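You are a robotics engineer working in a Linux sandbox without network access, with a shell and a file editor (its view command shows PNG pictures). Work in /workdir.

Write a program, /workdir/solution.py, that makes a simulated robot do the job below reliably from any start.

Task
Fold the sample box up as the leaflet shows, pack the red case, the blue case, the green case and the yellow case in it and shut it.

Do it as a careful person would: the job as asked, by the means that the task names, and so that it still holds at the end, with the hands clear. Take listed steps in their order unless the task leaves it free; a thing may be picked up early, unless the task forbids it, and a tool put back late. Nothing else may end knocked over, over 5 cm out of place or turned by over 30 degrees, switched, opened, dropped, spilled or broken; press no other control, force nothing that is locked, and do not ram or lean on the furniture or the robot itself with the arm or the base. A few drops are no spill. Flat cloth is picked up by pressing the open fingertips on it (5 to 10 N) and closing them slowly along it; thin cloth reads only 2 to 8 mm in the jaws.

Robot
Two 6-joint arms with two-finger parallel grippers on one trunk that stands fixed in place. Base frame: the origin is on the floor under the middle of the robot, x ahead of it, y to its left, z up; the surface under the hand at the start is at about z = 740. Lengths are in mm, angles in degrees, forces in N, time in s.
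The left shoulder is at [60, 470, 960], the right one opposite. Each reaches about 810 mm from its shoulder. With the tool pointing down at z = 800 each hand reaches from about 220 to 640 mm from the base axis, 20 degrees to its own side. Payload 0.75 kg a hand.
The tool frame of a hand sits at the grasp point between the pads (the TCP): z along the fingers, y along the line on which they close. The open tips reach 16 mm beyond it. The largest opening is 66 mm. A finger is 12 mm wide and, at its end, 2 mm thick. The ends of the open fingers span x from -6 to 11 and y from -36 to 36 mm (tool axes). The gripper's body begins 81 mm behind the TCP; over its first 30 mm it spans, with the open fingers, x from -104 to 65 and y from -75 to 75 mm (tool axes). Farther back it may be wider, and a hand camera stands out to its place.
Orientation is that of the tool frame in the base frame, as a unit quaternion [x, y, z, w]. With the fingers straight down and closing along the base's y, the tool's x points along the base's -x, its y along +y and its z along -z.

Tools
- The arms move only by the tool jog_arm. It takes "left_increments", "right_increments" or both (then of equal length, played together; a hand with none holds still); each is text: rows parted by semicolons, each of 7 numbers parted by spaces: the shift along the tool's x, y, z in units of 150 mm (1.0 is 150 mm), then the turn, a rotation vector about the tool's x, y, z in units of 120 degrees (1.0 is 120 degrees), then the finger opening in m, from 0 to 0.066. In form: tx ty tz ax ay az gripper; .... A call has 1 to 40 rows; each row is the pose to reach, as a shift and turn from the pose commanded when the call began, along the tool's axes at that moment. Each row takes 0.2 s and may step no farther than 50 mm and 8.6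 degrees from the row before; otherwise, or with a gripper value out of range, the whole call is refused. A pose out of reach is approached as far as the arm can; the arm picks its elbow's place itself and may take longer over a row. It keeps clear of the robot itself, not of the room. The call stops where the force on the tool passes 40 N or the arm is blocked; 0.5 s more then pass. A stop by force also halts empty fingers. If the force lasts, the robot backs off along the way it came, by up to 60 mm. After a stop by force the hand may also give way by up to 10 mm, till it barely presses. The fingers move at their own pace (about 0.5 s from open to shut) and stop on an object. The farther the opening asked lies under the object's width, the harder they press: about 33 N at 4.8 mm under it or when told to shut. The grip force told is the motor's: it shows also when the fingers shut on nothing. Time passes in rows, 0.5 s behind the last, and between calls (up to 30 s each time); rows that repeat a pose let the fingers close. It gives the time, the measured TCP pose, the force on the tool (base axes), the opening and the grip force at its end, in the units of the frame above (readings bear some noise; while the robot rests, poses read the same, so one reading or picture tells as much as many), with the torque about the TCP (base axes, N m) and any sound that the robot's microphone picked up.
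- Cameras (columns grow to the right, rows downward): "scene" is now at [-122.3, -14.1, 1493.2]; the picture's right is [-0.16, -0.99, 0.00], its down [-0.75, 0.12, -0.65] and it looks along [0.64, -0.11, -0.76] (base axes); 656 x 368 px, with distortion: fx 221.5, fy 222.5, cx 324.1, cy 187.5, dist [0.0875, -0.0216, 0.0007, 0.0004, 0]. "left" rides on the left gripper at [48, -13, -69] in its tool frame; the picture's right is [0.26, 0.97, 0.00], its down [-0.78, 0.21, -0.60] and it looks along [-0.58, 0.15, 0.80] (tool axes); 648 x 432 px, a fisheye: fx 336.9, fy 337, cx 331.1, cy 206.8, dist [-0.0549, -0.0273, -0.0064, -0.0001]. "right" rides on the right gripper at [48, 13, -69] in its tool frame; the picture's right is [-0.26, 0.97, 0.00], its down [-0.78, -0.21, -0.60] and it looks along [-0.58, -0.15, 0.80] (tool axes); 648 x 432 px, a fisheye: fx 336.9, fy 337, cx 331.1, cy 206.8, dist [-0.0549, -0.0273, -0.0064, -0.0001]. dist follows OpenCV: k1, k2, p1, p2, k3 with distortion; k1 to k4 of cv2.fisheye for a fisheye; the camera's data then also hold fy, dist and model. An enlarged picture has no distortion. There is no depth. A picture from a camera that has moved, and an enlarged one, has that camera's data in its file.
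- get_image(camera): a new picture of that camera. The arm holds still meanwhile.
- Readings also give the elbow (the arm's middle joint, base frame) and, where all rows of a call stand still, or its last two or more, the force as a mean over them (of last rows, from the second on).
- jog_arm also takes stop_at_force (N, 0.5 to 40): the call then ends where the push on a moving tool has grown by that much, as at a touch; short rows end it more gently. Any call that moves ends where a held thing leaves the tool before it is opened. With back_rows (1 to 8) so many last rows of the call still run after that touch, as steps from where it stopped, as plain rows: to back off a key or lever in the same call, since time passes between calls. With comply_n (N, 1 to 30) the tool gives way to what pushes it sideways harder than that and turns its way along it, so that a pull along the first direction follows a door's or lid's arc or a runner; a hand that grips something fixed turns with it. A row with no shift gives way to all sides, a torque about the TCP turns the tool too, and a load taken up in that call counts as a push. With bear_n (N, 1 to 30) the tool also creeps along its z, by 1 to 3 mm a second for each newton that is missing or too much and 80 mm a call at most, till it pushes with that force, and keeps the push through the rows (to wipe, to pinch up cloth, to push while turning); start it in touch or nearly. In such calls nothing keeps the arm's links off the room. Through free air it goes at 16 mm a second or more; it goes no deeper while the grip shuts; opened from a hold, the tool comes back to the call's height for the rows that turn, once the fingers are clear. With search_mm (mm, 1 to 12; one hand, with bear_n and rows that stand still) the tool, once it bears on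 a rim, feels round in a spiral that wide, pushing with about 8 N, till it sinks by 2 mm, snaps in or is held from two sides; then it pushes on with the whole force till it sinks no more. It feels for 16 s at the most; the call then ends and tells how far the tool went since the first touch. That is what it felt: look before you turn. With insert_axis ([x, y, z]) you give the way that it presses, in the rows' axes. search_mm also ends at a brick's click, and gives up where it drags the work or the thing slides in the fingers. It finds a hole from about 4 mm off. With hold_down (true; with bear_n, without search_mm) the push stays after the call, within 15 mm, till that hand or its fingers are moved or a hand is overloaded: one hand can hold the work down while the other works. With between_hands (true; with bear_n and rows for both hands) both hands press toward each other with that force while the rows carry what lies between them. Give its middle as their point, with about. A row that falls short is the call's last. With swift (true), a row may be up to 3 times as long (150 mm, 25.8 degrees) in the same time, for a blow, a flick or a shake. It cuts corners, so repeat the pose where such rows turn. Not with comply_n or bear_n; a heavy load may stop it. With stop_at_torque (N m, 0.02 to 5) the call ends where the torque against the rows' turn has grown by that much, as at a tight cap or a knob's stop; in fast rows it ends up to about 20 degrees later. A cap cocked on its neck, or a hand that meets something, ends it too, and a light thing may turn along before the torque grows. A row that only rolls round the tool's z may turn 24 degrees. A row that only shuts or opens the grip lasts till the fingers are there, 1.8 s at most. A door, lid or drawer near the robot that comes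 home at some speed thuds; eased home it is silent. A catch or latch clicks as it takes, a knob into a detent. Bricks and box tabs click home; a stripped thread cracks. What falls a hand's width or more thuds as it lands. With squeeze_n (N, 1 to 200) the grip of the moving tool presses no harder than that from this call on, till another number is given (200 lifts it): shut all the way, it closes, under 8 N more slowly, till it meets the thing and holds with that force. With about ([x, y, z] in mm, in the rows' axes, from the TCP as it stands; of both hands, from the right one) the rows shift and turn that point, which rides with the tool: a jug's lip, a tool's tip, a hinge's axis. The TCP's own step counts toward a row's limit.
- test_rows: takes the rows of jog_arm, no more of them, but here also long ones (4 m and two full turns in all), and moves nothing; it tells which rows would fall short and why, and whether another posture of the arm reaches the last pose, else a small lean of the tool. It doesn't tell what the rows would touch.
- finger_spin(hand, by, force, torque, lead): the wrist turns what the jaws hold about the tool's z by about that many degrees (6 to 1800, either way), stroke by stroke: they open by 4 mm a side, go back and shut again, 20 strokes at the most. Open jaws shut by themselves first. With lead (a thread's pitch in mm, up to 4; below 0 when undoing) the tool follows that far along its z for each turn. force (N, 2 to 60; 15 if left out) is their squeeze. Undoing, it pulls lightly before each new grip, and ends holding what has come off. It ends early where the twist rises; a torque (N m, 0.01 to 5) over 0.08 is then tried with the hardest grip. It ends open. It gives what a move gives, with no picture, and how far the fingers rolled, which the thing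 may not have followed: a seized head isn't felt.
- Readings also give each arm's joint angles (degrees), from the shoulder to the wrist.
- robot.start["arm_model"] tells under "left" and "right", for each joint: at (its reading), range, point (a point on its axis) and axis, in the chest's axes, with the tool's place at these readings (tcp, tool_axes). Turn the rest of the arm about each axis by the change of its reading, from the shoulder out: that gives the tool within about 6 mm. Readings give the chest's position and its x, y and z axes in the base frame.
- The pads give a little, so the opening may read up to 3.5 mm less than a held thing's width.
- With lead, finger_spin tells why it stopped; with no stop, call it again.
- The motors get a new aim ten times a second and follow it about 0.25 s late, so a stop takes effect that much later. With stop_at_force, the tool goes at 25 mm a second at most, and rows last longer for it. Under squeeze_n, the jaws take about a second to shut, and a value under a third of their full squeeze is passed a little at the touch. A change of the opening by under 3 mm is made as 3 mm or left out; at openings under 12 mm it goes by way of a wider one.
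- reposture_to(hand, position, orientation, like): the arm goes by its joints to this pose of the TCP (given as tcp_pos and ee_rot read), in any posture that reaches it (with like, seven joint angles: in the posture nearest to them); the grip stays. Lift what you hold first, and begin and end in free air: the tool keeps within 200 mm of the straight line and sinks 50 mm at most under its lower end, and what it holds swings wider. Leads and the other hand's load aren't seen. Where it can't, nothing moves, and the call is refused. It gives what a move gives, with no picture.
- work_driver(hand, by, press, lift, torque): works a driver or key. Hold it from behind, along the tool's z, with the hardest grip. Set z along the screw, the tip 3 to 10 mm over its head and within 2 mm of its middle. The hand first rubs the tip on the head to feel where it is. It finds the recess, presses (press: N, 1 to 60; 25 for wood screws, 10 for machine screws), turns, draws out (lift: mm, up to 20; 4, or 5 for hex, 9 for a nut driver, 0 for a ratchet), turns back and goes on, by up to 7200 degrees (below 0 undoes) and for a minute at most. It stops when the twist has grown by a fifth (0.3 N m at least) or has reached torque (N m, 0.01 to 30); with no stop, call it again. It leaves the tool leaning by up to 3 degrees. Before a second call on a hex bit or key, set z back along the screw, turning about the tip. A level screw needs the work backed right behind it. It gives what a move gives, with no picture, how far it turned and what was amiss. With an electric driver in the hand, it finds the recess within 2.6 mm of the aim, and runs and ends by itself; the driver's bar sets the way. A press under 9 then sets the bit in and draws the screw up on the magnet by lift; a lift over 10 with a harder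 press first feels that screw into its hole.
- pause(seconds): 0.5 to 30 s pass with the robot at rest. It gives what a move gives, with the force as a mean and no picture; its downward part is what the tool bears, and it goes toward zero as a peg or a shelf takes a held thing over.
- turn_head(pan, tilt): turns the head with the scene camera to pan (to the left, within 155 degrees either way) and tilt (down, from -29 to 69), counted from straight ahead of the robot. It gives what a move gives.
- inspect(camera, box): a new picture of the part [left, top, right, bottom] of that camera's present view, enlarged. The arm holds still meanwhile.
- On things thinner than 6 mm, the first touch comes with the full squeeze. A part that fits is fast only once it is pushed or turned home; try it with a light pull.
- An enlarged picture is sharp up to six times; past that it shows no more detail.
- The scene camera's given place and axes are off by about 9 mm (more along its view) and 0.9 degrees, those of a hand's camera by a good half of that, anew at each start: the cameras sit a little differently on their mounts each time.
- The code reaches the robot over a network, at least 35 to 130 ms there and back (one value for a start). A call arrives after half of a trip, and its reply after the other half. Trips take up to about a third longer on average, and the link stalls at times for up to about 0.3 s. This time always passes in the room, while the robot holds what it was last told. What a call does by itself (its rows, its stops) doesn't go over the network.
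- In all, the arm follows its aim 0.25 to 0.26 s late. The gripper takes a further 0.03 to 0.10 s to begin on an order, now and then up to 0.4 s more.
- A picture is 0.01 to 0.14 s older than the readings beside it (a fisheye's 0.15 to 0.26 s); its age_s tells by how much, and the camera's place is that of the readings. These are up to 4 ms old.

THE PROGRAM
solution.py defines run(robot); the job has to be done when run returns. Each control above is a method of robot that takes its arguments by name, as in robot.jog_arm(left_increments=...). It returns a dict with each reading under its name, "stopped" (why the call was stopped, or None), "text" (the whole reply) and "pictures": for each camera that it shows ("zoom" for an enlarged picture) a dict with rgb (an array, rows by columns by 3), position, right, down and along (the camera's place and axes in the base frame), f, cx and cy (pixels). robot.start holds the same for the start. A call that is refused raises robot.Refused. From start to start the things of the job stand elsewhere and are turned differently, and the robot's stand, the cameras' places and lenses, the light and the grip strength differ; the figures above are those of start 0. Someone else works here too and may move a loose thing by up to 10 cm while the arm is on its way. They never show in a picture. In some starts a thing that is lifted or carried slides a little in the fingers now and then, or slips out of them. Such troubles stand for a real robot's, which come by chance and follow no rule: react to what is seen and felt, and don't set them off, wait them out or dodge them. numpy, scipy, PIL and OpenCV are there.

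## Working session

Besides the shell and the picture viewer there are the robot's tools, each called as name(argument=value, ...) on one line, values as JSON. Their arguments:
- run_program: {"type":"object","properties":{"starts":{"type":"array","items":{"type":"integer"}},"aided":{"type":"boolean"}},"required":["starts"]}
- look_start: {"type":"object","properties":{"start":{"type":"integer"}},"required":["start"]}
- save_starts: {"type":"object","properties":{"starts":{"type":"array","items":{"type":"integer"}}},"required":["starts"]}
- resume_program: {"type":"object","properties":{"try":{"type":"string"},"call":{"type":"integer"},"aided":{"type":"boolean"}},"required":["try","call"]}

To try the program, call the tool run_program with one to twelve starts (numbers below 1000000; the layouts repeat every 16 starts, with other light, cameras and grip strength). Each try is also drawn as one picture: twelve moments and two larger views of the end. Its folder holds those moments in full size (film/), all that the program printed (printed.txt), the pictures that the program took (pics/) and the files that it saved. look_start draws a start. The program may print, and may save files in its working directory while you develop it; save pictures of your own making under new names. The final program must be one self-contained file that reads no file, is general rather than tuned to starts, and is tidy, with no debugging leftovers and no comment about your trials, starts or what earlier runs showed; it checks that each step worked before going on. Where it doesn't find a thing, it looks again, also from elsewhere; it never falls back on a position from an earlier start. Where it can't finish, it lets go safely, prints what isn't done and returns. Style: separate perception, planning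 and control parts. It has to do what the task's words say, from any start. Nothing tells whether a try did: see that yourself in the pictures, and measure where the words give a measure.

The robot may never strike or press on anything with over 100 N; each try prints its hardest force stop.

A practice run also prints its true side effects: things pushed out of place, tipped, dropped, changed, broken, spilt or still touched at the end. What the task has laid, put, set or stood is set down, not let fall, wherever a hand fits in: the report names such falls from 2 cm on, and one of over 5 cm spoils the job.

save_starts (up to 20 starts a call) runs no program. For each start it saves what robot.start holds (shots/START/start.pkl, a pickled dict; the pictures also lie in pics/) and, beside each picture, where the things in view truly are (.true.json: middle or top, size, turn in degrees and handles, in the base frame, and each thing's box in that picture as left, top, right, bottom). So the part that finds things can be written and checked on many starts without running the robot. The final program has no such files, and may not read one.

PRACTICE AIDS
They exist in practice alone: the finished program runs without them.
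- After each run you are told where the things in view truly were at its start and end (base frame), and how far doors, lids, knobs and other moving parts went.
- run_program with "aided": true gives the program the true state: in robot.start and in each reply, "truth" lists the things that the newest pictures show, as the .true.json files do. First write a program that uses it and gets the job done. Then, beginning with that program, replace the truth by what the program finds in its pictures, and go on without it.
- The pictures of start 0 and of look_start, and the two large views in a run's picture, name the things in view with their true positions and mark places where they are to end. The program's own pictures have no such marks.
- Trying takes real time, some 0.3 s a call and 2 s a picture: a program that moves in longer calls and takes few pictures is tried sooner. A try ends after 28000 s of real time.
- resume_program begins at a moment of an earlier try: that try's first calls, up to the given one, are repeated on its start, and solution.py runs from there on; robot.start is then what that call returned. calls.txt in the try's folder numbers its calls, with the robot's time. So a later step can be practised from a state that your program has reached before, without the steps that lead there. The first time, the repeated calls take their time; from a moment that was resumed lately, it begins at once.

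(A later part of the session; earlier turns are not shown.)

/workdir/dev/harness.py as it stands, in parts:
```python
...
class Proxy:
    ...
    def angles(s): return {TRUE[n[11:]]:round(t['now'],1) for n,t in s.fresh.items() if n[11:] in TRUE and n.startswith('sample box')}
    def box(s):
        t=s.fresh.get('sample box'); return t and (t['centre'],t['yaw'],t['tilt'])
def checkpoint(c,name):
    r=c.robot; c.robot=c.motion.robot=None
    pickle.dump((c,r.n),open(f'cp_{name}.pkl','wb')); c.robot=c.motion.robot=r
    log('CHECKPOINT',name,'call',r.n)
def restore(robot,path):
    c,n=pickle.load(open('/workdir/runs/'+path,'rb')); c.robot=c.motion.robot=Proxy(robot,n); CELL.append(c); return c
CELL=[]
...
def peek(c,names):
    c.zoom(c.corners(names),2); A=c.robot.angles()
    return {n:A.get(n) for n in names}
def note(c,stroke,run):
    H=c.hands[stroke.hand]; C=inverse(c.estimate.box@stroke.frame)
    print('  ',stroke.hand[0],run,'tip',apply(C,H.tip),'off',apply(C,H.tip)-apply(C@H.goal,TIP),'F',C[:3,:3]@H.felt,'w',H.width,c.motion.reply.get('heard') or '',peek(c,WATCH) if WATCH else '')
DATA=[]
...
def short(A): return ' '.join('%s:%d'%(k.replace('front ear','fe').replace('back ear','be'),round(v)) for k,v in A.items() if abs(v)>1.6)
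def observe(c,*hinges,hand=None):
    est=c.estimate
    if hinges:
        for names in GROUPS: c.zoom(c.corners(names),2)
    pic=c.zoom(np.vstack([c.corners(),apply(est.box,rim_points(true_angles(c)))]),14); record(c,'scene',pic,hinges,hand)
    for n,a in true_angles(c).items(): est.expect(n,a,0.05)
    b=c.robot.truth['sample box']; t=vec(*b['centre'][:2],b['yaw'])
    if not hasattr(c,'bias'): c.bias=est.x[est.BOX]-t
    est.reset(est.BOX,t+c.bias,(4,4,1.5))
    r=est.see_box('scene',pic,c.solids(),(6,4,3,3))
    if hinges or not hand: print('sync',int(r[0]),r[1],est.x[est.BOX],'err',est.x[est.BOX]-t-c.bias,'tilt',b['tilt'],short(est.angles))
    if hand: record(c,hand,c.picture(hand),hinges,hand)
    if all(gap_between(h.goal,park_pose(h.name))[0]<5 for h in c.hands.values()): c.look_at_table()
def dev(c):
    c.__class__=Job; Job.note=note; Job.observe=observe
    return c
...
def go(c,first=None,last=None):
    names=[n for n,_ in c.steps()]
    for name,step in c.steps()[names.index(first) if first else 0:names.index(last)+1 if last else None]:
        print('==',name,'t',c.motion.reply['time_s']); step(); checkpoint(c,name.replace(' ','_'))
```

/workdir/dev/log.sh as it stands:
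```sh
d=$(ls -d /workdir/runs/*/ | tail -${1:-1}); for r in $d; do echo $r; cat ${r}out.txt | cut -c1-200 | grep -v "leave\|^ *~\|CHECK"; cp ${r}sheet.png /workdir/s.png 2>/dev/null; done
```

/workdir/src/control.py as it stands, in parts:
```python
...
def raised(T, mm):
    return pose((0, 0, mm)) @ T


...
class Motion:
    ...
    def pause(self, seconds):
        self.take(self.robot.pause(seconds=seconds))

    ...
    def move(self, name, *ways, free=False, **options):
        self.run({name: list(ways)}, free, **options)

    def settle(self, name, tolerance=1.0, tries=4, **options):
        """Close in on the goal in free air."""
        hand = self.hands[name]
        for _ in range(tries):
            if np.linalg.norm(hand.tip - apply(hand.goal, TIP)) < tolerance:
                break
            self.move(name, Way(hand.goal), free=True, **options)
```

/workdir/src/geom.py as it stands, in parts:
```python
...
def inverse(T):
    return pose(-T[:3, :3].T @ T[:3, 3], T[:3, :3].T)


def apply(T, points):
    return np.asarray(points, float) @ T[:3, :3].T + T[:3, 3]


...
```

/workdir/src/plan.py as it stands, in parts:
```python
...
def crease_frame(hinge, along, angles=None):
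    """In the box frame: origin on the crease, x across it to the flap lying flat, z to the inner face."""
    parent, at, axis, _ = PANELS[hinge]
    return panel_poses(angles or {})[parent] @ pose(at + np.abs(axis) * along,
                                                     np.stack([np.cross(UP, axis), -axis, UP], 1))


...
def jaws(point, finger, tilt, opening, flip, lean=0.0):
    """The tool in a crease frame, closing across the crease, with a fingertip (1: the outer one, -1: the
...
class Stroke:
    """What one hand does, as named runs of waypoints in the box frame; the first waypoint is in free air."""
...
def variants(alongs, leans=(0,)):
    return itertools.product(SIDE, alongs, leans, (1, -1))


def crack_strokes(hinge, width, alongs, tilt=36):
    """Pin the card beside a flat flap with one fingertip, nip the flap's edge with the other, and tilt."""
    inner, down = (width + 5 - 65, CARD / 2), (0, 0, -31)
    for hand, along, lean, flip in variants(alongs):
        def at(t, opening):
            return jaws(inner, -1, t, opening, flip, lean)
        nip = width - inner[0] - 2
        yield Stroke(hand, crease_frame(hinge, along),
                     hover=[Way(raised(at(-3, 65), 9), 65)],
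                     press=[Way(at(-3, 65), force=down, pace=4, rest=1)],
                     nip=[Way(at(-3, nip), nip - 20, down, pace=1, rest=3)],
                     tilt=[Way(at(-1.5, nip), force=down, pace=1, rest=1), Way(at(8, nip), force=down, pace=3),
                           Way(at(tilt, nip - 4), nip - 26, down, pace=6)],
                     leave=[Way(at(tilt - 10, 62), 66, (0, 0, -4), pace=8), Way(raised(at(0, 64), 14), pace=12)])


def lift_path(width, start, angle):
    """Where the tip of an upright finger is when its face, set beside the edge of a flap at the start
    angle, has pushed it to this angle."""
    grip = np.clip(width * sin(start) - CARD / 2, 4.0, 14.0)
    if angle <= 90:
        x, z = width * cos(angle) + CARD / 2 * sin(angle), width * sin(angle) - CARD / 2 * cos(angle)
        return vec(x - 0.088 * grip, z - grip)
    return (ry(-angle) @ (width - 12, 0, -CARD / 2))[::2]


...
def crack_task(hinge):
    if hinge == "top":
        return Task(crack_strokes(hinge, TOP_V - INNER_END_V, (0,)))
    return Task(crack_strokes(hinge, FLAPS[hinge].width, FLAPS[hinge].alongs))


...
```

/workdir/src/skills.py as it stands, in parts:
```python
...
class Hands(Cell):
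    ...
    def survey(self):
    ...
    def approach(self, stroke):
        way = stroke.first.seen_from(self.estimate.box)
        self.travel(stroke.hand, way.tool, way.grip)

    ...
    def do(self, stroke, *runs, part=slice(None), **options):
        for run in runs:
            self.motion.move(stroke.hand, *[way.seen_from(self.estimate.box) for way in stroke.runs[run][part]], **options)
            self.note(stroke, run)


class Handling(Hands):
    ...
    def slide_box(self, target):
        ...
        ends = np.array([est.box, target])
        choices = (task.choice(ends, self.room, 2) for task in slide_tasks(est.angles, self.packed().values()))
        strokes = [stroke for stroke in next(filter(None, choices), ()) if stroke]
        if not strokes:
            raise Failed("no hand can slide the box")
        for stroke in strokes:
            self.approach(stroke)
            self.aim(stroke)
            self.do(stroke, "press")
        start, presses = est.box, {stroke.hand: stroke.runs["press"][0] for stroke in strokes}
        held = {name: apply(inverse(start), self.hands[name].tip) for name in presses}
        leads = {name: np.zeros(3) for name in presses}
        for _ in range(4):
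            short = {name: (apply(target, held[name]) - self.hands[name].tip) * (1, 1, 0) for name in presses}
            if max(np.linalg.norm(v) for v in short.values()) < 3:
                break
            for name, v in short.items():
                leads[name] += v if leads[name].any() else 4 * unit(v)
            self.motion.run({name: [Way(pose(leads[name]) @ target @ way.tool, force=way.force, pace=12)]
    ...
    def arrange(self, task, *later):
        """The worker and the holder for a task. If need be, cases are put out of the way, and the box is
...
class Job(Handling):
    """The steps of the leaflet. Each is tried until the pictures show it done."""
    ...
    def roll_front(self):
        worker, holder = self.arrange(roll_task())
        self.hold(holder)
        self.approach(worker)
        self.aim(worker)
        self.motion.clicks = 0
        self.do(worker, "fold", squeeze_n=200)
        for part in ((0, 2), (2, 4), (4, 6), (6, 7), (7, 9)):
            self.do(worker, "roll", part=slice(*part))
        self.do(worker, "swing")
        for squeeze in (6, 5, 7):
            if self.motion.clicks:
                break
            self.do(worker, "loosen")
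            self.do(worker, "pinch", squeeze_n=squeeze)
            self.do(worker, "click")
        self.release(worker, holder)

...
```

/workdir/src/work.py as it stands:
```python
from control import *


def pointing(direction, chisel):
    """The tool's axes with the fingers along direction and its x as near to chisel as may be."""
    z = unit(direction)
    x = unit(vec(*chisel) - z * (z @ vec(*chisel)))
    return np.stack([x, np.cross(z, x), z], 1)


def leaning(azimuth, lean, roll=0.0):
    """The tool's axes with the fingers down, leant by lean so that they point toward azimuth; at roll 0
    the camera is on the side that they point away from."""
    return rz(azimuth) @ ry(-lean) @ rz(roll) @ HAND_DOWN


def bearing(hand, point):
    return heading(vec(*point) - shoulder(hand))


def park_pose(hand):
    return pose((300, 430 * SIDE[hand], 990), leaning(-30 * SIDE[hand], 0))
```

```bash
cd /workdir; grep CHECK runs/074_start10/out.txt | tr '\n' ';'; cat > solution.py <<'E'
import sys; sys.path.insert(0,'/workdir/dev')
from harness import *
@guarded
def run(robot):
    c=dev(restore(robot,'074_start10/cp_yellow.pkl')); m=c.motion
    hinge='wing-'; width=37.5
    s,_=c.arrange(crack_task(hinge)); checkpoint(c,'arranged')
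    T=inverse(s.frame)@s.first.tool; flip=np.sign(T[0,1]); H=c.hands[s.hand]
    c.approach(s)
    def trial(name,t0,light,close,sq,heavy=31,slow=False):
        c.observe(hand=s.hand); C=c.estimate.box@s.frame
        def at(t,o,x=0): return C@jaws((width+5-65+x,CARD/2),-1,t,o,flip,0)
        m.move(s.hand,Way(raised(at(t0,65),9),65),free=True,squeeze_n=200); m.settle(s.hand)
        out=[]
        def say(): p=apply(inverse(C),H.tip); out.append('x%.1f z%.1f w%.1f F%.0f t%.1f'%(p[0],p[2],H.width,H.felt[2],np.degrees(np.arcsin((inverse(C)@H.tool)[2,1]*flip))))
        down=(0,0,-heavy); nip=58
        if light:
            m.move(s.hand,Way(at(t0,65),force=(0,0,-light),pace=4,rest=1)); say()
            m.move(s.hand,Way(at(t0,nip),close,(0,0,-light),pace=2,rest=3)); say(); nip=close
            m.move(s.hand,Way(at(-3,nip,58-nip),close,down,pace=2,rest=2))
            x=58-nip
            m.move(s.hand,Way(at(-3,nip,x),nip-20,down,pace=1,rest=3),squeeze_n=sq); say()
        else:
            x=0
            m.move(s.hand,Way(at(t0,65),force=down,pace=4,rest=1)); say()
            m.move(s.hand,Way(at(-3,nip),nip-20,down,pace=1,rest=3),squeeze_n=sq); say()
        if slow: ways=[Way(at(t,nip,x),force=down,pace=1,rest=3) for t in (-2.5,-2,-1.5,-1,-.5,0)]
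        else: ways=[Way(at(-1.5,nip,x),force=down,pace=1,rest=1)]
        m.move(s.hand,*ways,Way(at(3,nip,x),force=down,pace=3),squeeze_n=sq); say()
        a=peek(c,[hinge])[hinge]; m.pause(2); b=peek(c,[hinge])[hinge]
        print(name,' | '.join(out),'angle',a,b,'w',H.width)
        m.move(s.hand,Way(at(-2,nip,x),force=down,pace=3),Way(at(-2,62),65,(0,0,-4),pace=8),Way(raised(at(0,64),14),pace=12))
    for k in range(2):
        trial('A',-3,0,0,7.5)
        trial('A slow',-3,0,0,7.5,slow=True)
        trial('B',-3,10,53,7.5)
        trial('C',-5,7,53,7.5)
        trial('B10',-3,10,53,10)
        trial('B5',-3,10,53,5)
E
```

```text
CHECKPOINT front call 417;CHECKPOINT red call 436;CHECKPOINT blue call 457;CHECKPOINT green call 473;CHECKPOINT yellow call 489;CHECKPOINT wing- call 665;CHECKPOINT wing+ call 706;CHECKPOINT flap call 746;CHECKPOINT lid call 837;CHECKPOINT end call 837;
```

resume_program(try="074_start10", call=489, aided=true)

```text
start 10: the program ran to its end; ended at 1216 s after 176 calls; force stops 0; side effects: none; picture: runs/075_start10/film.png
truly, at the start (base frame, mm): sample box middle [357.0, -25.0, 741.0], turned -8.0 degrees; red case middle [339.0, -344.0, 749.0], turned -161.0 degrees; sample box inside top [357.0, -24.0, 743.0], turned -8.0 degrees; blue case middle [377.0, -268.0, 749.0], turned 156.0 degrees; green case middle [276.0, 315.0, 749.0], turned 180.0 degrees; yellow case middle [474.0, 343.0, 749.0], turned -114.0 degrees; sample box inner wall middle [337.0, -174.0, 741.0], turned to 0.0 degrees (shut 90.0, open 0.0); sample box wall top middle [340.0, -149.0, 741.0], turned to -0.0 degrees (shut 90.0, open 0.0); sample box front wall middle [343.0, -124.0, 741.0], turned to -0.0 degrees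 (shut 90.0, open 0.0); sample box right front ear middle [456.0, -141.0, 741.0], turned to -0.0 degrees (shut 90.0, open 0.0); sample box lid middle [383.0, 166.0, 741.0], turned to 0.0 degrees (shut 90.0, open 0.0); sample box left front ear middle [230.0, -111.0, 741.0], turned to -0.0 degrees (shut 90.0, open 0.0); sample box right side middle [470.0, -41.0, 741.0], turned to 0.0 degrees (shut 90.0, open 0.0); sample box lid flap middle [395.0, 255.0, 741.0], turned to 0.0 degrees (shut 90.0, open 0.0); sample box left lid wing middle [280.0, 183.0, 741.0], turned to 0.0 degrees (shut 90.0, open 0.0); sample box back wall middle [370.0, 73.0, 741.0], turned to -0.0 degrees (shut 90.0, open 0.0)
truly, at the end (base frame, mm): sample box middle [395.0, -60.0, 741.0], turned -4.0 degrees; red case middle [429.0, -85.0, 752.0], turned 177.0 degrees; sample box inside top [395.0, -58.0, 743.0], turned -4.0 degrees; blue case middle [354.0, -79.0, 752.0], turned 87.0 degrees; green case middle [431.0, -31.0, 752.0], turned 176.0 degrees; yellow case middle [355.0, -24.0, 752.0], turned 177.0 degrees; sample box left lid wing middle [303.0, 143.0, 742.0], turned to 1.4 degrees (shut 90.0, open 0.0); sample box lid middle [407.0, 133.0, 741.0], turned to -0.0 degrees (shut 90.0, open 0.0); sample box lid flap middle [413.0, 223.0, 742.0], turned to 0.7 degrees (shut 90.0, open 0.0); sample box left back ear middle [333.0, 18.0, 764.0], turned to 90.0 degrees (shut 90.0, open 0.0); sample box back wall middle [401.0, 40.0, 741.0], turned to 0.0 degrees (shut 90.0, open 0.0); sample box right lid wing middle [511.0, 130.0, 742.0], turned to 1.1 degrees (shut 90.0, open 0.0); sample box right back ear middle [465.0, 12.0, 764.0], turned to 83.9 degrees (shut 90.0, open 0.0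); sample box left side middle [303.0, -54.0, 764.0], turned to 89.1 degrees (shut 90.0, open 0.0); sample box right side middle [486.0, -65.0, 764.0], turned to 90.9 degrees (shut 90.0, open 0.0); sample box inner wall middle [390.0, -129.0, 765.0], turned to 90.3 degrees (shut 90.0, open 0.0)
truly, parts that move: sample box inner wall turns from 90 (shut) to 0 (open) degrees: 0 at the start, 0 to 110.8 on the way, 90.3 at the end; sample box wall top turns from 90 (shut) to 0 (open) degrees: -0 at the start, -0 to 98.1 on the way, 89 at the end; sample box front wall turns from 90 (shut) to 0 (open) degrees: -0 at the start, -0.2 to 91.4 on the way, 89.3 at the end; sample box right front ear turns from 90 (shut) to 0 (open) degrees: -0 at the start, -0 to 108.6 on the way, 89.6 at the end; sample box lid turns from 90 (shut) to 0 (open) degrees: 0 at the start, 0 to 0.1 on the way, -0 at the end; sample box left front ear turns from 90 (shut) to 0 (open) degrees: -0 at the start, -0 to 97.4 on the way, 89.6 at the end; sample box right side turns from 90 (shut) to 0 (open) degrees: 0 at the start, 0 to 92 on the way, 90.9 at the end; sample box lid flap turns from 90 (shut) to 0 (open) degrees: 0 at the start, 0 to 0.8 on the way, 0.7 at the end
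```

```bash
cd /workdir; dev/log.sh; grep CHECK $(ls -d runs/*/ | tail -1)out.txt
```

```text
/workdir/runs/075_start10/
   r press tip [ -2.5 -31.2   2.4] off [-2.5 -1.2 -0.4] F [-1.4 -2.  12.1] w 0.0  
   l press tip [ -1.2 190.9   2.3] off [-1.2  0.9 -0.5] F [-1.9  2.6 14.6] w 0.0  
   slid to [380.8 -32.2  -0.6] for [380. -35.] -0.28 2 hands
sync 157 252 [373.8 -32.7  -0.8] err [ 0.2  1.1 -0.1] tilt 0 front:89 top:89 inner:90 side+:91 fe+:90 be+:84 side-:89 fe-:90 be-:90
A x13.1 z0.2 w64.8 F36 t-2.4 | x13.8 z0.1 w63.2 F28 t-2.3 | x9.8 z3.0 w55.2 F27 t3.5 angle 7.9 8.0 w 55.2
A slow x12.9 z0.1 w65.2 F32 t-2.6 | x15.1 z-0.0 w60.0 F29 t-2.3 | x11.7 z2.8 w53.6 F27 t3.4 angle 9.4 9.4 w 53.4
B x12.0 z0.7 w65.6 F14 t-2.7 | x12.9 z-0.0 w52.8 F15 t-2.6 | x12.4 z-0.1 w52.0 F32 t-2.8 | x12.1 z2.8 w51.6 F25 t3.2 angle 9.8 9.9 w 51.6
C x10.4 z1.8 w64.8 F23 t-5.2 | x14.7 z0.7 w53.8 F21 t-4.1 | x12.5 z0.2 w47.6 F23 t-2.7 | x12.3 z2.5 w47.4 F24 t3.3 angle 9.2 9.3 w 47.2
B10 x12.2 z0.4 w65.6 F15 t-2.6 | x12.8 z0.2 w53.2 F14 t-2.6 | x12.9 z0.2 w53.2 F30 t-2.7 | x12.7 z2.6 w52.6 F24 t3.5 angle 10.2 10.2 w 52.4
B5 x9.5 z0.7 w64.4 F13 t-3.0 | x12.8 z-0.0 w53.0 F11 t-2.7 | x12.7 z-0.1 w51.6 F28 t-2.7 | x12.6 z2.5 w51.2 F22 t3.2 angle 9.9 9.9 w 51.2
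A x13.4 z0.1 w65.2 F30 t-2.5 | x11.3 z0.0 w54.4 F29 t-2.5 | x10.9 z2.9 w54.0 F26 t3.5 angle 10.3 10.5 w 54.0
A slow x13.2 z0.0 w65.2 F34 t-2.4 | x11.0 z-0.1 w55.2 F26 t-2.4 | x10.6 z3.0 w54.8 F26 t3.4 angle 9.9 10.0 w 54.6
B x12.4 z0.5 w64.8 F13 t-2.9 | x12.2 z0.1 w52.2 F17 t-2.7 | x12.2 z0.0 w51.8 F30 t-2.6 | x11.7 z2.7 w51.4 F25 t3.4 angle 10.0 10.1 w 51.4
C x10.3 z1.8 w64.6 F22 t-5.1 | x15.2 z0.6 w54.0 F23 t-4.1 | x12.8 z-0.0 w47.2 F27 t-2.8 | x12.5 z2.6 w46.8 F25 t3.4 angle 9.6 9.7 w 46.8
B10 x11.0 z0.1 w64.8 F16 t-2.8 | x12.0 z-0.2 w52.8 F13 t-2.7 | x12.7 z-0.1 w51.4 F29 t-2.8 | x12.3 z2.3 w50.8 F22 t3.1 angle 9.5 9.6 w 50.8
B5 x10.9 z0.0 w65.4 F16 t-2.7 | x11.3 z-0.2 w54.6 F13 t-2.7 | x11.4 z-0.4 w54.6 F30 t-2.6 | x11.1 z2.6 w54.2 F24 t3.3 angle 10.1 10.2 w 54.2
CHECKPOINT arranged call 513
CHECKPOINT end call 665
```

```bash
cd /workdir; for k in 047 048 052; do cat runs/${k}_start10/out.txt | cut -c1-190 | grep -v "^ *in \[" ; done
```

```text
-1.0 -0.0
   r turned tip [-12.7   0.9  12.8] off [-2.6  0.9  2.1] F [ 1.  -0.8  2.1] w 26.4 {'front': 88.6, 'top': 97.3, 'inner': 58.2} [372.0, 4.0, 741.0]
   r x-18 tip [-9.5  0.6 14.8] off [-1.9  0.6  3.9] F [-3.3  0.7  1.1] w 16.6 {'front': 90.4, 'top': 74.4, 'inner': 93.3} [372.0, 4.0, 741.0]
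   ( stopped in row 3 (right hand): the held thing left the tool; the commanded pose is now the measured one )
     cmd left None 535.9 [ 1.3  0.7 17.3] [  6.2 -10.3 -11.1   1.7   1.5  -0.4]
     cmd right None 536.7 [-0.8  1.9  0.2] [ 6.5 -1.1 15.1  1.5  0.8 -0.7]
   r x-13 tip [-6.5  0.9 13.8] off [-1.5  0.9  2.6] F [-1.6 -1.3  0.2] w 11.2 {'front': 89.8, 'top': 69.8, 'inner': 108.0} [372.0, 4.0, 742.0]
   r x-8 tip [-5.9  0.9 13.6] off [-3.4  0.9  2.4] F [-2.9  1.3  1.1] w 8.6 {'front': 90.1, 'top': 68.8, 'inner': 111.3} [372.0, 4.0, 741.0]
   r shut tip [-5.7  0.6 13.5] off [-2.9  0.6  2.2] F [-3.4  0.4  0. ] w 8.4 {'front': 90.1, 'top': 68.4, 'inner': 111.6} [371.0, 3.0, 741.0]
CHECKPOINT shut call 371
   r open10 tip [-4.2 -0.8 13.3] off [-1.4 -0.8  2. ] F [-0.2 -0.5  4. ] w 10.4 {'front': 89.8, 'top': 69.7, 'inner': 108.2} [370.0, 2.0, 741.0]
   r open13 tip [-4.2 -0.5 13.2] off [-1.3 -0.5  1.9] F [-1.  -0.5 -1.1] w 13.6 {'front': 89.5, 'top': 70.0, 'inner': 105.5} [370.0, 2.0, 741.0]
   r leave tip [-2.9  0.9 59.1] off [ 0.4  0.9 -0.9] F [-0.3  0.2 -1.5] w 39.6 {'front': 52.1, 'top': 52.9, 'inner': 61.7} [370.0, 2.0, 741.0]
   l leave tip [ 3.1 -0.1 54.3] off [ 1.2 -0.1  0.5] F [ 0.4 -0.6 -1.4] w 20.2 {'front': 51.4, 'top': 52.4, 'inner': 61.3} [374.0, 1.0, 741.0]
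sync  127 295 [377.2   1.6 -14.6] ([374.0, 1.0, 741.0], -15.0, 0) front:51 top:52 inner:61 side+:84 fe+:83 be+:80 side-:84 fe-:83 be-:80
CHECKPOINT end call 386
-1.0 -0.0
   r press10 tip [-5.3  0.3 13.6] off [-2.5  0.3  2.3] F [-4.2 -0.3 10.2] w 8.4 {'front': 90.1, 'top': 68.5, 'inner': 111.5} [371.0, 3.0, 741.0]
   r press20 tip [-5.2  0.4 13.6] off [-2.4  0.4  2.3] F [-2.8 -0.7 17.8] w 8.4 {'front': 90.1, 'top': 68.7, 'inner': 111.4} [371.0, 3.0, 741.0]
   r press30 tip [-5.2  0.5 13.7] off [-2.4  0.5  2.4] F [-2.9  0.2 27.6] w 8.4 {'front': 90.0, 'top': 70.0, 'inner': 110.1} [371.0, 3.0, 741.0]
CHECKPOINT pressed call 380
   r leave tip [-2.6  1.1 59.2] off [ 0.7  1.1 -0.8] F [-0.4  0.1 -1.6] w 39.6 {'front': 89.8, 'top': 69.6, 'inner': 108.6} [371.0, 3.0, 741.0]
   l leave tip [ 2.5  0.2 55. ] off [0.6 0.2 1.1] F [-0.  -0.2 -0.8] w 20.2 {'front': 51.4, 'top': 51.7, 'inner': 62.7} [376.0, 1.0, 741.0]
sync  133 294 [379.3   2.2 -13.7] ([376.0, 1.0, 741.0], -14.0, 0) front:51 top:52 inner:63 side+:85 fe+:80 be+:80 side-:85 fe-:83 be-:80
CHECKPOINT end call 392
down [-3.9  1.2 11.2] F [-2.5  1.  -1.7] w 25.6 0.2 {'front': 89.7, 'top': 70.0, 'inner': 108.2} tab -68.87 2.85 []
CHECKPOINT down call 414
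sq4 [-4.9 -0.4 13. ] F [ 0.4 -0.6  0.1] w 10.2 3.8 {'front': 89.8, 'top': 69.7, 'inner': 108.2} tab -68.64 2.88 []
sq6 [-4.6 -0.2 12.7] F [ 1.9 -1.6  0.7] w 8.6 13.4 {'front': 89.9, 'top': 71.3, 'inner': 108.8} tab -70.34 2.66 []
sq7.5 [-5.1  0.3 12.7] F [-0.5 -1.1  6.8] w 8.6 13.7 {'front': 89.9, 'top': 71.4, 'inner': 108.7} tab -70.33 2.65 []
sq10 [-5.2  0.3 12.6] F [ 0.5 -1.9  8. ] w 8.6 14.2 {'front': 89.9, 'top': 71.8, 'inner': 108.4} tab -70.4 2.6 []
sq13 [-4.5  0.7 12.7] F [-1.7  0.1  0.1] w 8.6 13.7 {'front': 89.9, 'top': 72.0, 'inner': 108.1} tab -70.31 2.58 []
press10 [-3.7  0.8 12.7] F [-1.1 -0.   8.3] w 8.6 13.7 {'front': 89.9, 'top': 72.4, 'inner': 107.8} tab -70.38 2.54 []
press20 [-3.5  0.9 11.9] F [-2.   0.5 16.4] w 8.6 14.5 {'front': 89.6, 'top': 79.3, 'inner': 101.1} tab -70.34 1.79 []
press30 [-3.1  0.5  7.3] F [-6.8  2.  15.9] w 8.6 14.7 {'front': 89.6, 'top': 80.2, 'inner': 100.3} tab -70.4 1.69 ['heard']
CHECKPOINT end call 431
```

```bash
cd /workdir; python3 - <<'E'
s=open('src/plan.py').read()
a=s.index('def crack_strokes'); b=s.index('def lift_path')
s=s[:a]+'''def crack_strokes(hinge, width, alongs, tilt=36):
    """Close the fingers lightly till one meets the edge of a flat flap, pin the card beside the flap with
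    the other, and tilt the hand about that one."""
    light, hard = (0, 0, -10), (0, 0, -31)
    for hand, along, lean, flip in variants(alongs):
        def at(t, opening, from_edge):
            return jaws((width - from_edge, CARD / 2), -1, t, opening, flip, lean)
        yield Stroke(hand, crease_frame(hinge, along),
                     hover=[Way(raised(at(-3, 65, 60), 9), 65)],
                     press=[Way(at(-3, 65, 60), force=light, pace=4, rest=1), Way(at(-3, 58, 60), 53, light, pace=2, rest=3),
                            Way(at(-3, 53, 55), force=hard, pace=2, rest=2)],
                     tilt=[Way(at(-3, 53, 55), 33, hard, rest=3), Way(at(8, 53, 55), force=hard, pace=3),
                           Way(at(tilt, 49, 55), 27, hard, pace=6)],
                     leave=[Way(at(tilt - 10, 62, 55), 66, (0, 0, -4), pace=8), Way(raised(at(0, 64, 58), 14), pace=12)])


'''+s[b:]
open('src/plan.py','w').write(s)
s=open('src/skills.py').read()
s=s.replace('''        self.do(stroke, "press")
        self.do(stroke, "nip", "tilt", squeeze_n=7.5)
''','''        self.do(stroke, "press", squeeze_n=200)
        self.do(stroke, "tilt", squeeze_n=7.5)
''')
s=s.replace('''        for squeeze in (6, 5, 7):
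            if self.motion.clicks:
                break
            self.do(worker, "loosen")
            self.do(worker, "pinch", squeeze_n=squeeze)
            self.do(worker, "click")
''','''        for squeeze in (7, 7.5, 9, 7, 11, 6, 13):
            if self.motion.clicks:
                break
            self.do(worker, "loosen")
            self.do(worker, "pinch", squeeze_n=squeeze)
            if self.hands[worker.hand].width < 3 * CARD + 1.1:
                self.do(worker, "click")
''')
open('src/skills.py','w').write(s)
s=open('dev/harness.py').read()
s=s.replace("""'w',H.width,c.motion.reply.get('heard')""","""'w',H.width,c.motion.reply[stroke.hand+'_grasp_force'],c.motion.reply.get('heard')""")
s=s.replace("""    if hinges or not hand: print('sync',int(r[0]),r[1],est.x[est.BOX],'err',est.x[est.BOX]-t-c.bias,'tilt',b['tilt'],short(est.angles))""",
"""    old=getattr(c,'said',{}); ch={k:v for k,v in est.angles.items() if abs(v-old.get(k,0))>2.5 or k in hinges}
    if hinges or not hand: print('sync',est.x[est.BOX].round(),'tilt',b['tilt'],short(ch)); c.said={**old,**ch}""")
open('dev/harness.py','w').write(s)
E
cat > solution.py <<'E'
import sys; sys.path.insert(0,'/workdir/dev')
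from harness import *
@guarded
def run(robot):
    c=dev(Job(Proxy(robot))); CELL.append(c); c.survey(); checkpoint(c,'survey'); go(c)
E
cat > dev/brief.py <<'E'
import sys,glob,re
for d in sorted(glob.glob('/workdir/runs/*/'))[-int(sys.argv[1]):]:
    out=[]
    for l in open(d+'out.txt'):
        l=l.strip()
        if l.startswith('=='): out.append('\n'+l[3:].split(' t ')[0]+':')
        elif l.startswith('sync'):
            x=l.split('tilt ')[1]; out.append('['+(x[2:] if x.startswith('0') else 'TILT'+x)+']')
        elif l.startswith('slid'): out.append('slide'+l[-7]+re.sub(r' +',',',l[7:l.index(']')+1]))
        elif l.startswith('grip'): out.append(' '.join(l.split()[1:4]))
        elif 'click' in l.split(']')[-1]: out.append('CLICK')
        elif l.startswith(('STOP','skip','geom.','lid short','(','[')) or 'Error' in l: out.append(l[:140])
        elif l.startswith('CHECKPOINT'): out.append('#'+l.split()[-1])
    print(d[14:],' '.join(out).replace('[] ',''))
E
```

```text
(no output)
```

run_program(starts=[0,1,2,5], aided=true)

```text
start 0: the program ran to its end; ended at 1150 s after 655 calls; force stops 9, the hardest at 48 N; side effects: flat box inner is still touched; flat box left side is still touched; picture: runs/076_start0/film.png
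truly, at the start (base frame, mm): sample box middle [300.0, 25.0, 741.0], turned 32.0 degrees; red case middle [375.0, -298.0, 749.0], turned -1.0 degrees; sample box inside top [299.0, 26.0, 743.0], turned 32.0 degrees; blue case middle [406.0, -189.0, 749.0], turned 119.0 degrees; green case middle [337.0, 344.0, 749.0], turned 80.0 degrees; yellow case middle [562.0, 287.0, 749.0], turned -151.0 degrees; sample box right back ear middle [344.0, 169.0, 741.0], turned to 0.0 degrees (shut 90.0, open 0.0); sample box right lid wing middle [283.0, 246.0, 741.0], turned to 0.0 degrees (shut 90.0, open 0.0); sample box right side middle [397.0, 86.0, 741.0], turned to 0.0 degrees (shut 90.0, open 0.0); sample box wall top middle [367.0, -81.0, 741.0], turned to -0.0 degrees (shut 90.0, open 0.0); sample box inner wall middle [381.0, -103.0, 741.0], turned to 0.0 degrees (shut 90.0, open 0.0); sample box back wall middle [247.0, 109.0, 741.0], turned to -0.0 degrees (shut 90.0, open 0.0); sample box front wall middle [353.0, -59.0, 741.0], turned to -0.0 degrees (shut 90.0, open 0.0); sample box lid middle [197.0, 188.0, 741.0], turned to -0.0 degrees (shut 90.0, open 0.0); sample box left front ear middle [258.0, -122.0, 741.0], turned to -0.0 degrees (shut 90.0, open 0.0); sample box lid flap middle [149.0, 264.0, 741.0], turned to 0.0 degrees (shut 90.0, open 0.0)
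truly, at the end (base frame, mm): sample box middle [293.0, 49.0, 813.0], turned 20.0 degrees; red case middle [375.0, -500.0, 749.0], turned 1.0 degrees; sample box inside top [292.0, 51.0, 814.0], turned 20.0 degrees; blue case middle [375.0, -401.0, 749.0], turned 90.0 degrees; green case middle [348.0, 430.0, 749.0], turned 34.0 degrees; yellow case middle [562.0, 287.0, 749.0], turned -151.0 degrees; sample box right back ear middle [348.0, 175.0, 804.0], turned to -2.9 degrees (shut 90.0, open 0.0); sample box inner wall middle [302.0, 12.0, 865.0], turned to 52.5 degrees (shut 90.0, open 0.0); sample box wall top middle [306.0, -3.0, 884.0], turned to 75.4 degrees (shut 90.0, open 0.0); sample box front wall middle [311.0, -12.0, 863.0], turned to 86.3 degrees (shut 90.0, open 0.0); sample box left front ear middle [250.0, -30.0, 858.0], turned to 89.2 degrees (shut 90.0, open 0.0); sample box right front ear middle [370.0, 13.0, 866.0], turned to 89.2 degrees (shut 90.0, open 0.0); sample box right side middle [376.0, 88.0, 840.0], turned to 87.4 degrees (shut 90.0, open 0.0); sample box left side middle [202.0, 26.0, 828.0], turned to 87.4 degrees (shut 90.0, open 0.0); sample box back wall middle [264.0, 138.0, 779.0], turned to 5.7 degrees (shut 90.0, open 0.0); sample box right lid wing middle [331.0, 262.0, 768.0], turned to 1.4 degrees (shut 90.0, open 0.0)
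truly, parts that move: sample box right back ear turns from 90 (shut) to 0 (open) degrees: 0 at the start, -5.4 to 154.8 on the way, -2.9 at the end; sample box right lid wing turns from 90 (shut) to 0 (open) degrees: 0 at the start, 0 to 1.5 on the way, 1.4 at the end; sample box right side turns from 90 (shut) to 0 (open) degrees: 0 at the start, 0 to 138.2 on the way, 87.4 at the end; sample box wall top turns from 90 (shut) to 0 (open) degrees: -0 at the start, -0 to 99.8 on the way, 75.4 at the end; sample box inner wall turns from 90 (shut) to 0 (open) degrees: 0 at the start, -0.2 to 68.3 on the way, 52.5 at the end; sample box back wall turns from 90 (shut) to 0 (open) degrees: -0 at the start, -0.8 to 10.1 on the way, 5.7 at the end; sample box front wall turns from 90 (shut) to 0 (open) degrees: -0 at the start, -0.2 to 91.6 on the way, 86.3 at the end; sample box lid turns from 90 (shut) to 0 (open) degrees: -0 at the start, -0.3 to 0.1 on the way, 0 at the end

start 1: the program ran to its end; ended at 1193 s after 692 calls; force stops 8, the hardest at 41 N; side effects: none; picture: runs/076_start1/film.png
truly, at the start (base frame, mm): sample box middle [341.0, -53.0, 741.0], turned -37.0 degrees; red case middle [380.0, -303.0, 749.0], turned -148.0 degrees; sample box inside top [342.0, -51.0, 743.0], turned -37.0 degrees; blue case middle [480.0, -312.0, 749.0], turned 79.0 degrees; green case middle [369.0, 307.0, 749.0], turned 86.0 degrees; yellow case middle [473.0, 311.0, 749.0], turned 93.0 degrees; sample box right front ear middle [371.0, -203.0, 741.0], turned to -0.0 degrees (shut 90.0, open 0.0); sample box right side middle [432.0, -121.0, 741.0], turned to 0.0 degrees (shut 90.0, open 0.0); sample box front wall middle [281.0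, -132.0, 741.0], turned to -0.0 degrees (shut 90.0, open 0.0); sample box wall top middle [266.0, -153.0, 741.0], turned to -0.0 degrees (shut 90.0, open 0.0); sample box inner wall middle [251.0, -173.0, 741.0], turned to 0.0 degrees (shut 90.0, open 0.0); sample box left back ear middle [309.0, 95.0, 741.0], turned to 0.0 degrees (shut 90.0, open 0.0); sample box right back ear middle [491.0, -42.0, 741.0], turned to 0.0 degrees (shut 90.0, open 0.0); sample box left side middle [249.0, 16.0, 741.0], turned to 0.0 degrees (shut 90.0, open 0.0); sample box left lid wing middle [375.0, 167.0, 741.0], turned to 0.0 degrees (shut 90.0, open 0.0); sample box back wall middle [400.0, 27.0, 741.0], turned to -0.0 degrees (shut 90.0, open 0.0)
truly, at the end (base frame, mm): sample box middle [365.0, -1.0, 742.0], turned -13.0 degrees; red case middle [380.0, -303.0, 749.0], turned -148.0 degrees; sample box inside top [365.0, 0.0, 743.0], turned -13.0 degrees; blue case middle [480.0, -312.0, 749.0], turned 79.0 degrees; green case middle [381.0, 415.0, 749.0], turned 89.0 degrees; yellow case middle [382.0, 493.0, 749.0], turned 90.0 degrees; sample box lid flap middle [426.0, 275.0, 742.0], turned to 0.4 degrees (shut 90.0, open 0.0); sample box left lid wing middle [306.0, 213.0, 742.0], turned to 0.2 degrees (shut 90.0, open 0.0); sample box lid middle [407.0, 187.0, 741.0], turned to 0.0 degrees (shut 90.0, open 0.0); sample box wall top middle [342.0, -103.0, 780.0], turned to 54.0 degrees (shut 90.0, open 0.0); sample box inner wall middle [347.0, -82.0, 789.0], turned to 58.6 degrees (shut 90.0, open 0.0); sample box left back ear middle [314.0, 88.0, 767.0], turned to 83.2 degrees (shut 90.0, open 0.0); sample box right lid wing middle [509.0, 167.0, 742.0], turned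 to 0.3 degrees (shut 90.0, open 0.0); sample box front wall middle [345.0, -90.0, 759.0], turned to 50.7 degrees (shut 90.0, open 0.0); sample box back wall middle [386.0, 95.0, 742.0], turned to -0.0 degrees (shut 90.0, open 0.0); sample box right front ear middle [412.0, -90.0, 767.0], turned to 83.8 degrees (shut 90.0, open 0.0)
truly, parts that move: sample box right front ear turns from 90 (shut) to 0 (open) degrees: -0 at the start, -2 to 138.9 on the way, 83.8 at the end; sample box right side turns from 90 (shut) to 0 (open) degrees: 0 at the start, 0 to 136 on the way, 83.3 at the end; sample box front wall turns from 90 (shut) to 0 (open) degrees: -0 at the start, -0.2 to 90.7 on the way, 50.7 at the end; sample box wall top turns from 90 (shut) to 0 (open) degrees: -0 at the start, -0 to 97.8 on the way, 54 at the end; sample box inner wall turns from 90 (shut) to 0 (open) degrees: 0 at the start, -0.3 to 110.9 on the way, 58.6 at the end; sample box left back ear turns from 90 (shut) to 0 (open) degrees: 0 at the start, -8.1 to 155.5 on the way, 83.2 at the end; sample box right back ear turns from 90 (shut) to 0 (open) degrees: 0 at the start, -2.1 to 155.8 on the way, 90.6 at the end; sample box left side turns from 90 (shut) to 0 (open) degrees: 0 at the start, 0 to 138.3 on the way, 83.3 at the end

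start 2: the program ran to its end; ended at 1180 s after 651 calls; force stops 8, the hardest at 41 N; side effects: none; picture: runs/076_start2/film.png
truly, at the start (base frame, mm): sample box middle [483.0, -17.0, 741.0], turned 19.0 degrees; red case middle [450.0, -264.0, 749.0], turned 104.0 degrees; sample box inside top [483.0, -15.0, 743.0], turned 19.0 degrees; blue case middle [598.0, -248.0, 749.0], turned -10.0 degrees; green case middle [405.0, 351.0, 749.0], turned 118.0 degrees; yellow case middle [551.0, 347.0, 749.0], turned -27.0 degrees; sample box left side middle [375.0, -54.0, 741.0], turned to 0.0 degrees (shut 90.0, open 0.0); sample box left front ear middle [409.0, -150.0, 741.0], turned to -0.0 degrees (shut 90.0, open 0.0); sample box left lid wing middle [321.0, 134.0, 741.0], turned to 0.0 degrees (shut 90.0, open 0.0); sample box left back ear middle [343.0, 39.0, 741.0], turned to 0.0 degrees (shut 90.0, open 0.0); sample box front wall middle [516.0, -111.0, 741.0], turned to -0.0 degrees (shut 90.0, open 0.0); sample box wall top middle [524.0, -135.0, 741.0], turned to -0.0 degrees (shut 90.0, open 0.0); sample box lid middle [420.0, 166.0, 741.0], turned to 0.0 degrees (shut 90.0, open 0.0); sample box inner wall middle [533.0, -159.0, 741.0], turned to 0.0 degrees (shut 90.0, open 0.0); sample box lid flap middle [390.0, 250.0, 741.0], turned to 0.0 degrees (shut 90.0, open 0.0); sample box back wall middle [451.0, 77.0, 741.0], turned to -0.0 degrees (shut 90.0, open 0.0)
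truly, at the end (base frame, mm): sample box middle [356.0, -56.0, 742.0], turned 10.0 degrees; red case middle [374.0, -463.0, 749.0], turned 91.0 degrees; sample box inside top [356.0, -55.0, 743.0], turned 10.0 degrees; blue case middle [598.0, -248.0, 749.0], turned -10.0 degrees; green case middle [405.0, 351.0, 749.0], turned 118.0 degrees; yellow case middle [551.0, 347.0, 749.0], turned -27.0 degrees; sample box lid flap middle [307.0, 222.0, 742.0], turned to 0.3 degrees (shut 90.0, open 0.0); sample box wall top middle [374.0, -159.0, 780.0], turned to 53.9 degrees (shut 90.0, open 0.0); sample box inner wall middle [371.0, -137.0, 790.0], turned to 57.3 degrees (shut 90.0, open 0.0); sample box left front ear middle [304.0, -144.0, 767.0], turned to 82.6 degrees (shut 90.0, open 0.0); sample box front wall middle [372.0, -146.0, 759.0], turned to 51.1 degrees (shut 90.0, open 0.0); sample box lid middle [322.0, 134.0, 742.0], turned to -0.0 degrees (shut 90.0, open 0.0); sample box right lid wing middle [424.0, 155.0, 742.0], turned to 0.5 degrees (shut 90.0, open 0.0); sample box left lid wing middle [219.0, 119.0, 742.0], turned to 0.3 degrees (shut 90.0, open 0.0); sample box right front ear middle [435.0, -121.0, 767.0], turned to 82.0 degrees (shut 90.0, open 0.0); sample box left side middle [263.0, -73.0, 764.0], turned to 82.7 degrees (shut 90.0, open 0.0)
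truly, parts that move: sample box left side turns from 90 (shut) to 0 (open) degrees: 0 at the start, 0 to 138.3 on the way, 82.7 at the end; sample box left front ear turns from 90 (shut) to 0 (open) degrees: -0 at the start, -8 to 140.6 on the way, 82.6 at the end; sample box left lid wing turns from 90 (shut) to 0 (open) degrees: 0 at the start, 0 to 0.4 on the way, 0.3 at the end; sample box left back ear turns from 90 (shut) to 0 (open) degrees: 0 at the start, -8 to 158.7 on the way, 92.5 at the end; sample box front wall turns from 90 (shut) to 0 (open) degrees: -0 at the start, -0.2 to 91.5 on the way, 51.1 at the end; sample box wall top turns from 90 (shut) to 0 (open) degrees: -0 at the start, -0 to 98.2 on the way, 53.9 at the end; sample box lid turns from 90 (shut) to 0 (open) degrees: 0 at the start, -0.2 to 0.3 on the way, -0 at the end; sample box inner wall turns from 90 (shut) to 0 (open) degrees: 0 at the start, -0.1 to 110.9 on the way, 57.3 at the end

start 5: the program ran to its end; ended at 1342 s after 716 calls; force stops 5, the hardest at 43 N; side effects: none; picture: runs/076_start5/film.png
truly, at the start (base frame, mm): sample box middle [351.0, -157.0, 741.0], turned 32.0 degrees; red case middle [304.0, -405.0, 749.0], turned 62.0 degrees; sample box inside top [350.0, -155.0, 743.0], turned 32.0 degrees; blue case middle [624.0, -335.0, 749.0], turned 89.0 degrees; green case middle [291.0, 227.0, 749.0], turned -54.0 degrees; yellow case middle [491.0, 348.0, 749.0], turned -16.0 degrees; sample box inner wall middle [431.0, -284.0, 741.0], turned to 0.0 degrees (shut 90.0, open 0.0); sample box wall top middle [417.0, -263.0, 741.0], turned to -0.0 degrees (shut 90.0, open 0.0); sample box front wall middle [404.0, -241.0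, 741.0], turned to -0.0 degrees (shut 90.0, open 0.0); sample box left front ear middle [308.0, -303.0, 741.0], turned to -0.0 degrees (shut 90.0, open 0.0); sample box right front ear middle [502.0, -183.0, 741.0], turned to -0.0 degrees (shut 90.0, open 0.0); sample box right lid wing middle [336.0, 65.0, 741.0], turned to 0.0 degrees (shut 90.0, open 0.0); sample box lid middle [249.0, 7.0, 741.0], turned to -0.0 degrees (shut 90.0, open 0.0); sample box lid flap middle [202.0, 83.0, 741.0], turned to 0.0 degrees (shut 90.0, open 0.0); sample box right back ear middle [396.0, -13.0, 741.0], turned to 0.0 degrees (shut 90.0, open 0.0); sample box back wall middle [299.0, -72.0, 741.0], turned to -0.0 degrees (shut 90.0, open 0.0)
truly, at the end (base frame, mm): sample box middle [420.0, -53.0, 741.0], turned 35.0 degrees; red case middle [304.0, -405.0, 749.0], turned 62.0 degrees; sample box inside top [419.0, -51.0, 743.0], turned 35.0 degrees; blue case middle [624.0, -335.0, 749.0], turned 89.0 degrees; green case middle [383.0, 396.0, 749.0], turned 0.0 degrees; yellow case middle [491.0, 348.0, 749.0], turned -16.0 degrees; sample box lid flap middle [257.0, 179.0, 742.0], turned to 0.2 degrees (shut 90.0, open 0.0); sample box right lid wing middle [392.0, 168.0, 742.0], turned to 1.3 degrees (shut 90.0, open 0.0); sample box left front ear middle [411.0, -160.0, 768.0], turned to 71.2 degrees (shut 90.0, open 0.0); sample box inner wall middle [481.0, -139.0, 793.0], turned to 40.1 degrees (shut 90.0, open 0.0); sample box left side middle [342.0, -108.0, 764.0], turned to 79.7 degrees (shut 90.0, open 0.0); sample box lid middle [309.0, 106.0, 742.0], turned to -0.1 degrees (shut 90.0, open 0.0); sample box wall top middle [486.0, -146.0, 770.0], turned to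 43.6 degrees (shut 90.0, open 0.0); sample box front wall middle [475.0, -131.0, 754.0], turned to 33.5 degrees (shut 90.0, open 0.0)
truly, parts that move: sample box inner wall turns from 90 (shut) to 0 (open) degrees: 0 at the start, -0.3 to 96.8 on the way, 40.1 at the end; sample box wall top turns from 90 (shut) to 0 (open) degrees: -0 at the start, -0 to 105.4 on the way, 43.6 at the end; sample box front wall turns from 90 (shut) to 0 (open) degrees: -0 at the start, -0.2 to 91.5 on the way, 33.5 at the end; sample box left front ear turns from 90 (shut) to 0 (open) degrees: -0 at the start, -0.2 to 139.6 on the way, 71.2 at the end; sample box right front ear turns from 90 (shut) to 0 (open) degrees: -0 at the start, -7.1 to 139.5 on the way, 81.6 at the end; sample box right lid wing turns from 90 (shut) to 0 (open) degrees: 0 at the start, 0 to 1.5 on the way, 1.3 at the end; sample box lid turns from 90 (shut) to 0 (open) degrees: -0 at the start, -0.3 to 0.4 on the way, -0.1 at the end; sample box lid flap turns from 90 (shut) to 0 (open) degrees: 0 at the start, 0 to 0.4 on the way, 0.2 at the end
```

```bash
cd /workdir; python3 dev/brief.py 4
```

```text
076_start0/ #29 
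side+: [side+:4] [side+:22] [side+:81] #86 
side-: blue right 40.0 ["left hand out of reach, approached as far as the arm can: row 20 (row 20: the arm would meet the robot's body; short by 15.0 mm and 0.0 de STOP a pose was out of reach slide2,[391.,-16.6,5.8] [side-:20] [side-:81] #185 
back ear+: [side+:78 be+:91] #209 
back ear-: [side-:77 be-:90] #231 
front ear+: slide2,[332.6,-24.,7.7] slide2,[332.,-22.5,7.8] [fe+:81] #309 
front ear-: [fe-:82] #335 
front: [top:10] [top:16 inner:3] red right 40.0 STOP stopped in row 4 (right hand): the force on the tool passed its limit at 41 N (the readings are from after the stop); the commanded pos [front:52 top:39 inner:4 side+:82 be+:84 side-:81] STOP stopped in row 5 (right hand): the force on the tool passed its limit at 41 N (the readings are from after the stop); the commanded pos [front:52 top:41 inner:4] STOP stopped in row 7 (right hand): the force on the tool passed its limit at 40 N (the readings are from after the stop); the commanded pos [front:52 top:43 inner:4] STOP stopped in row 7 (right hand): the force on the tool passed its limit at 40 N (the readings are from after the stop); the commanded pos [front:53 top:54 inner:4] STOP stopped in row 7 (right hand): the force on the tool passed its limit at 40 N (the readings are from after the stop); the commanded pos [front:53 top:54 inner:5] STOP stopped in row 3 (right hand): the force on the tool passed its limit at 40 N (the readings are from after the stop); the commanded pos [front:53 top:56 inner:5] STOP stopped in row 7 (right hand): the force on the tool passed its limit at 40 N (the readings are from after the stop); the commanded pos [front:52 top:56 inner:5 side-:85] STOP stopped in row 4 (right hand): the force on the tool passed its limit at 46 N (the readings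 are from after the stop); the commanded pos #655
076_start1/ #29 
side+: [side+:3] [side+:20] [side+:80] #92 
side-: slide2,[405.3,-62.8,-13.4] [side-:4] [side-:21] [side-:81] #172 
back ear+: green left 39.8 yellow left 39.8 slide2,[316.,-4.5,-12.6] slide2,[320.6,-6.,-12.2] [be+:92] #276 
back ear-: [side-:77 be-:91] #298 
front ear+: [fe+:81] #326 
front ear-: slide2,[382.5,-4.,-12.7] [fe-:82] #376 
front: [top:10] [front:51 top:54 inner:58 side+:84 side-:83 be-:84] STOP stopped in row 7 (right hand): the force on the tool passed its limit at 40 N (the readings are from after the stop); the commanded pos [front:49 top:54 inner:59 fe+:84 side-:87] STOP stopped in row 7 (right hand): the force on the tool passed its limit at 41 N (the readings are from after the stop); the commanded pos [front:51 top:54 inner:59] STOP stopped in row 7 (right hand): the force on the tool passed its limit at 40 N (the readings are from after the stop); the commanded pos [front:50 top:54 inner:59] STOP stopped in row 7 (right hand): the force on the tool passed its limit at 40 N (the readings are from after the stop); the commanded pos [front:51 top:54 inner:59 side-:84] STOP stopped in row 7 (right hand): the force on the tool passed its limit at 40 N (the readings are from after the stop); the commanded pos [front:51 top:54 inner:59 side-:87] STOP stopped in row 7 (right hand): the force on the tool passed its limit at 40 N (the readings are from after the stop); the commanded pos [front:51 top:54 inner:59] STOP stopped in row 7 (right hand): the force on the tool passed its limit at 40 N (the readings are from after the stop); the commanded pos [front:51 top:54 inner:59] STOP stopped in row 7 (right hand): the force on the tool passed its limit at 41 N (the readings are from after the stop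); the commanded pos [front:51 top:54 inner:59 side-:83] geom.Failed: the front wall is not locked #692
076_start2/ #29 
side+: slide2,[371.9,-8.,19.8] slide2,[370.1,-9.3,18.9] [side+:5] [side+:23] [side+:82] #143 
side-: [side-:21] [side-:81] #181 
back ear+: [side+:77 be+:90] #208 
back ear-: [be-:93] #231 
front ear+: slide2,[369.3,-21.3,2.3] [fe+:81] #281 
front ear-: [side-:78 fe-:82] #309 
front: [top:4 inner:7] red right 40.0 [front:51 top:55 inner:57 side+:83 be+:84 side-:84] STOP stopped in row 6 (right hand): the force on the tool passed its limit at 40 N (the readings are from after the stop); the commanded pos [front:51 top:54 inner:57] STOP stopped in row 6 (right hand): the force on the tool passed its limit at 40 N (the readings are from after the stop); the commanded pos [front:51 top:53 inner:58] STOP stopped in row 5 (right hand): the force on the tool passed its limit at 41 N (the readings are from after the stop); the commanded pos [front:51 top:53 inner:58] STOP stopped in row 3 (right hand): the force on the tool passed its limit at 40 N (the readings are from after the stop); the commanded pos [front:51 top:53 inner:58] STOP stopped in row 5 (right hand): the force on the tool passed its limit at 41 N (the readings are from after the stop); the commanded pos [front:51 top:54 inner:57] STOP stopped in row 4 (right hand): the force on the tool passed its limit at 40 N (the readings are from after the stop); the commanded pos [front:51 top:54 inner:57] STOP stopped in row 4 (right hand): the force on the tool passed its limit at 40 N (the readings are from after the stop); the commanded pos [front:51 top:54 inner:57] STOP stopped in row 4 (right hand): the force on the tool passed its limit at 40 N (the readings are from after the stop); the commanded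 pos [front:51 top:54 inner:57] geom.Failed: the front wall is not locked #651
076_start5/ #29 
side+: [side+:14] [side+:29] [side+:82] #98 
side-: slide2,[,392.9,-153.2,7.6] [side-:19] [side-:69] [side-:79] #188 
back ear+: green left 39.9 slide2,[330.3,-50.5,7.9] [side+:77 be+:91] #257 
back ear-: slide2,[393.1,-33.5,10.6] [side-:76 be-:93] #307 
front ear+: [fe+:82] #335 
front ear-: [fe-:81] #357 
front: [top:10] [top:16] STOP stopped in row 4 (right hand): the force on the tool passed its limit at 40 N (the readings are from after the stop); the commanded pos [front:50 top:57 inner:4 side+:82 be+:88 side-:80] STOP stopped in row 7 (right hand): the force on the tool passed its limit at 42 N (the readings are from after the stop); the commanded pos [front:50 top:57 inner:4] [front:50 top:57 inner:47 be+:78] STOP stopped in row 8 (right hand): the force on the tool passed its limit at 41 N (the readings are from after the stop); the commanded pos [front:50 top:57 inner:47] STOP stopped in row 11 (right hand): the force on the tool passed its limit at 40 N (the readings are from after the stop); the commanded po [front:50 top:57 inner:47] STOP stopped in row 10 (right hand): the force on the tool passed its limit at 43 N (the readings are from after the stop); the commanded po [front:50 top:57 inner:47] [front:50 top:57 inner:51 be+:75] [front:34 top:44 inner:40 fe-:71] geom.Failed: the front wall is not locked #716
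```

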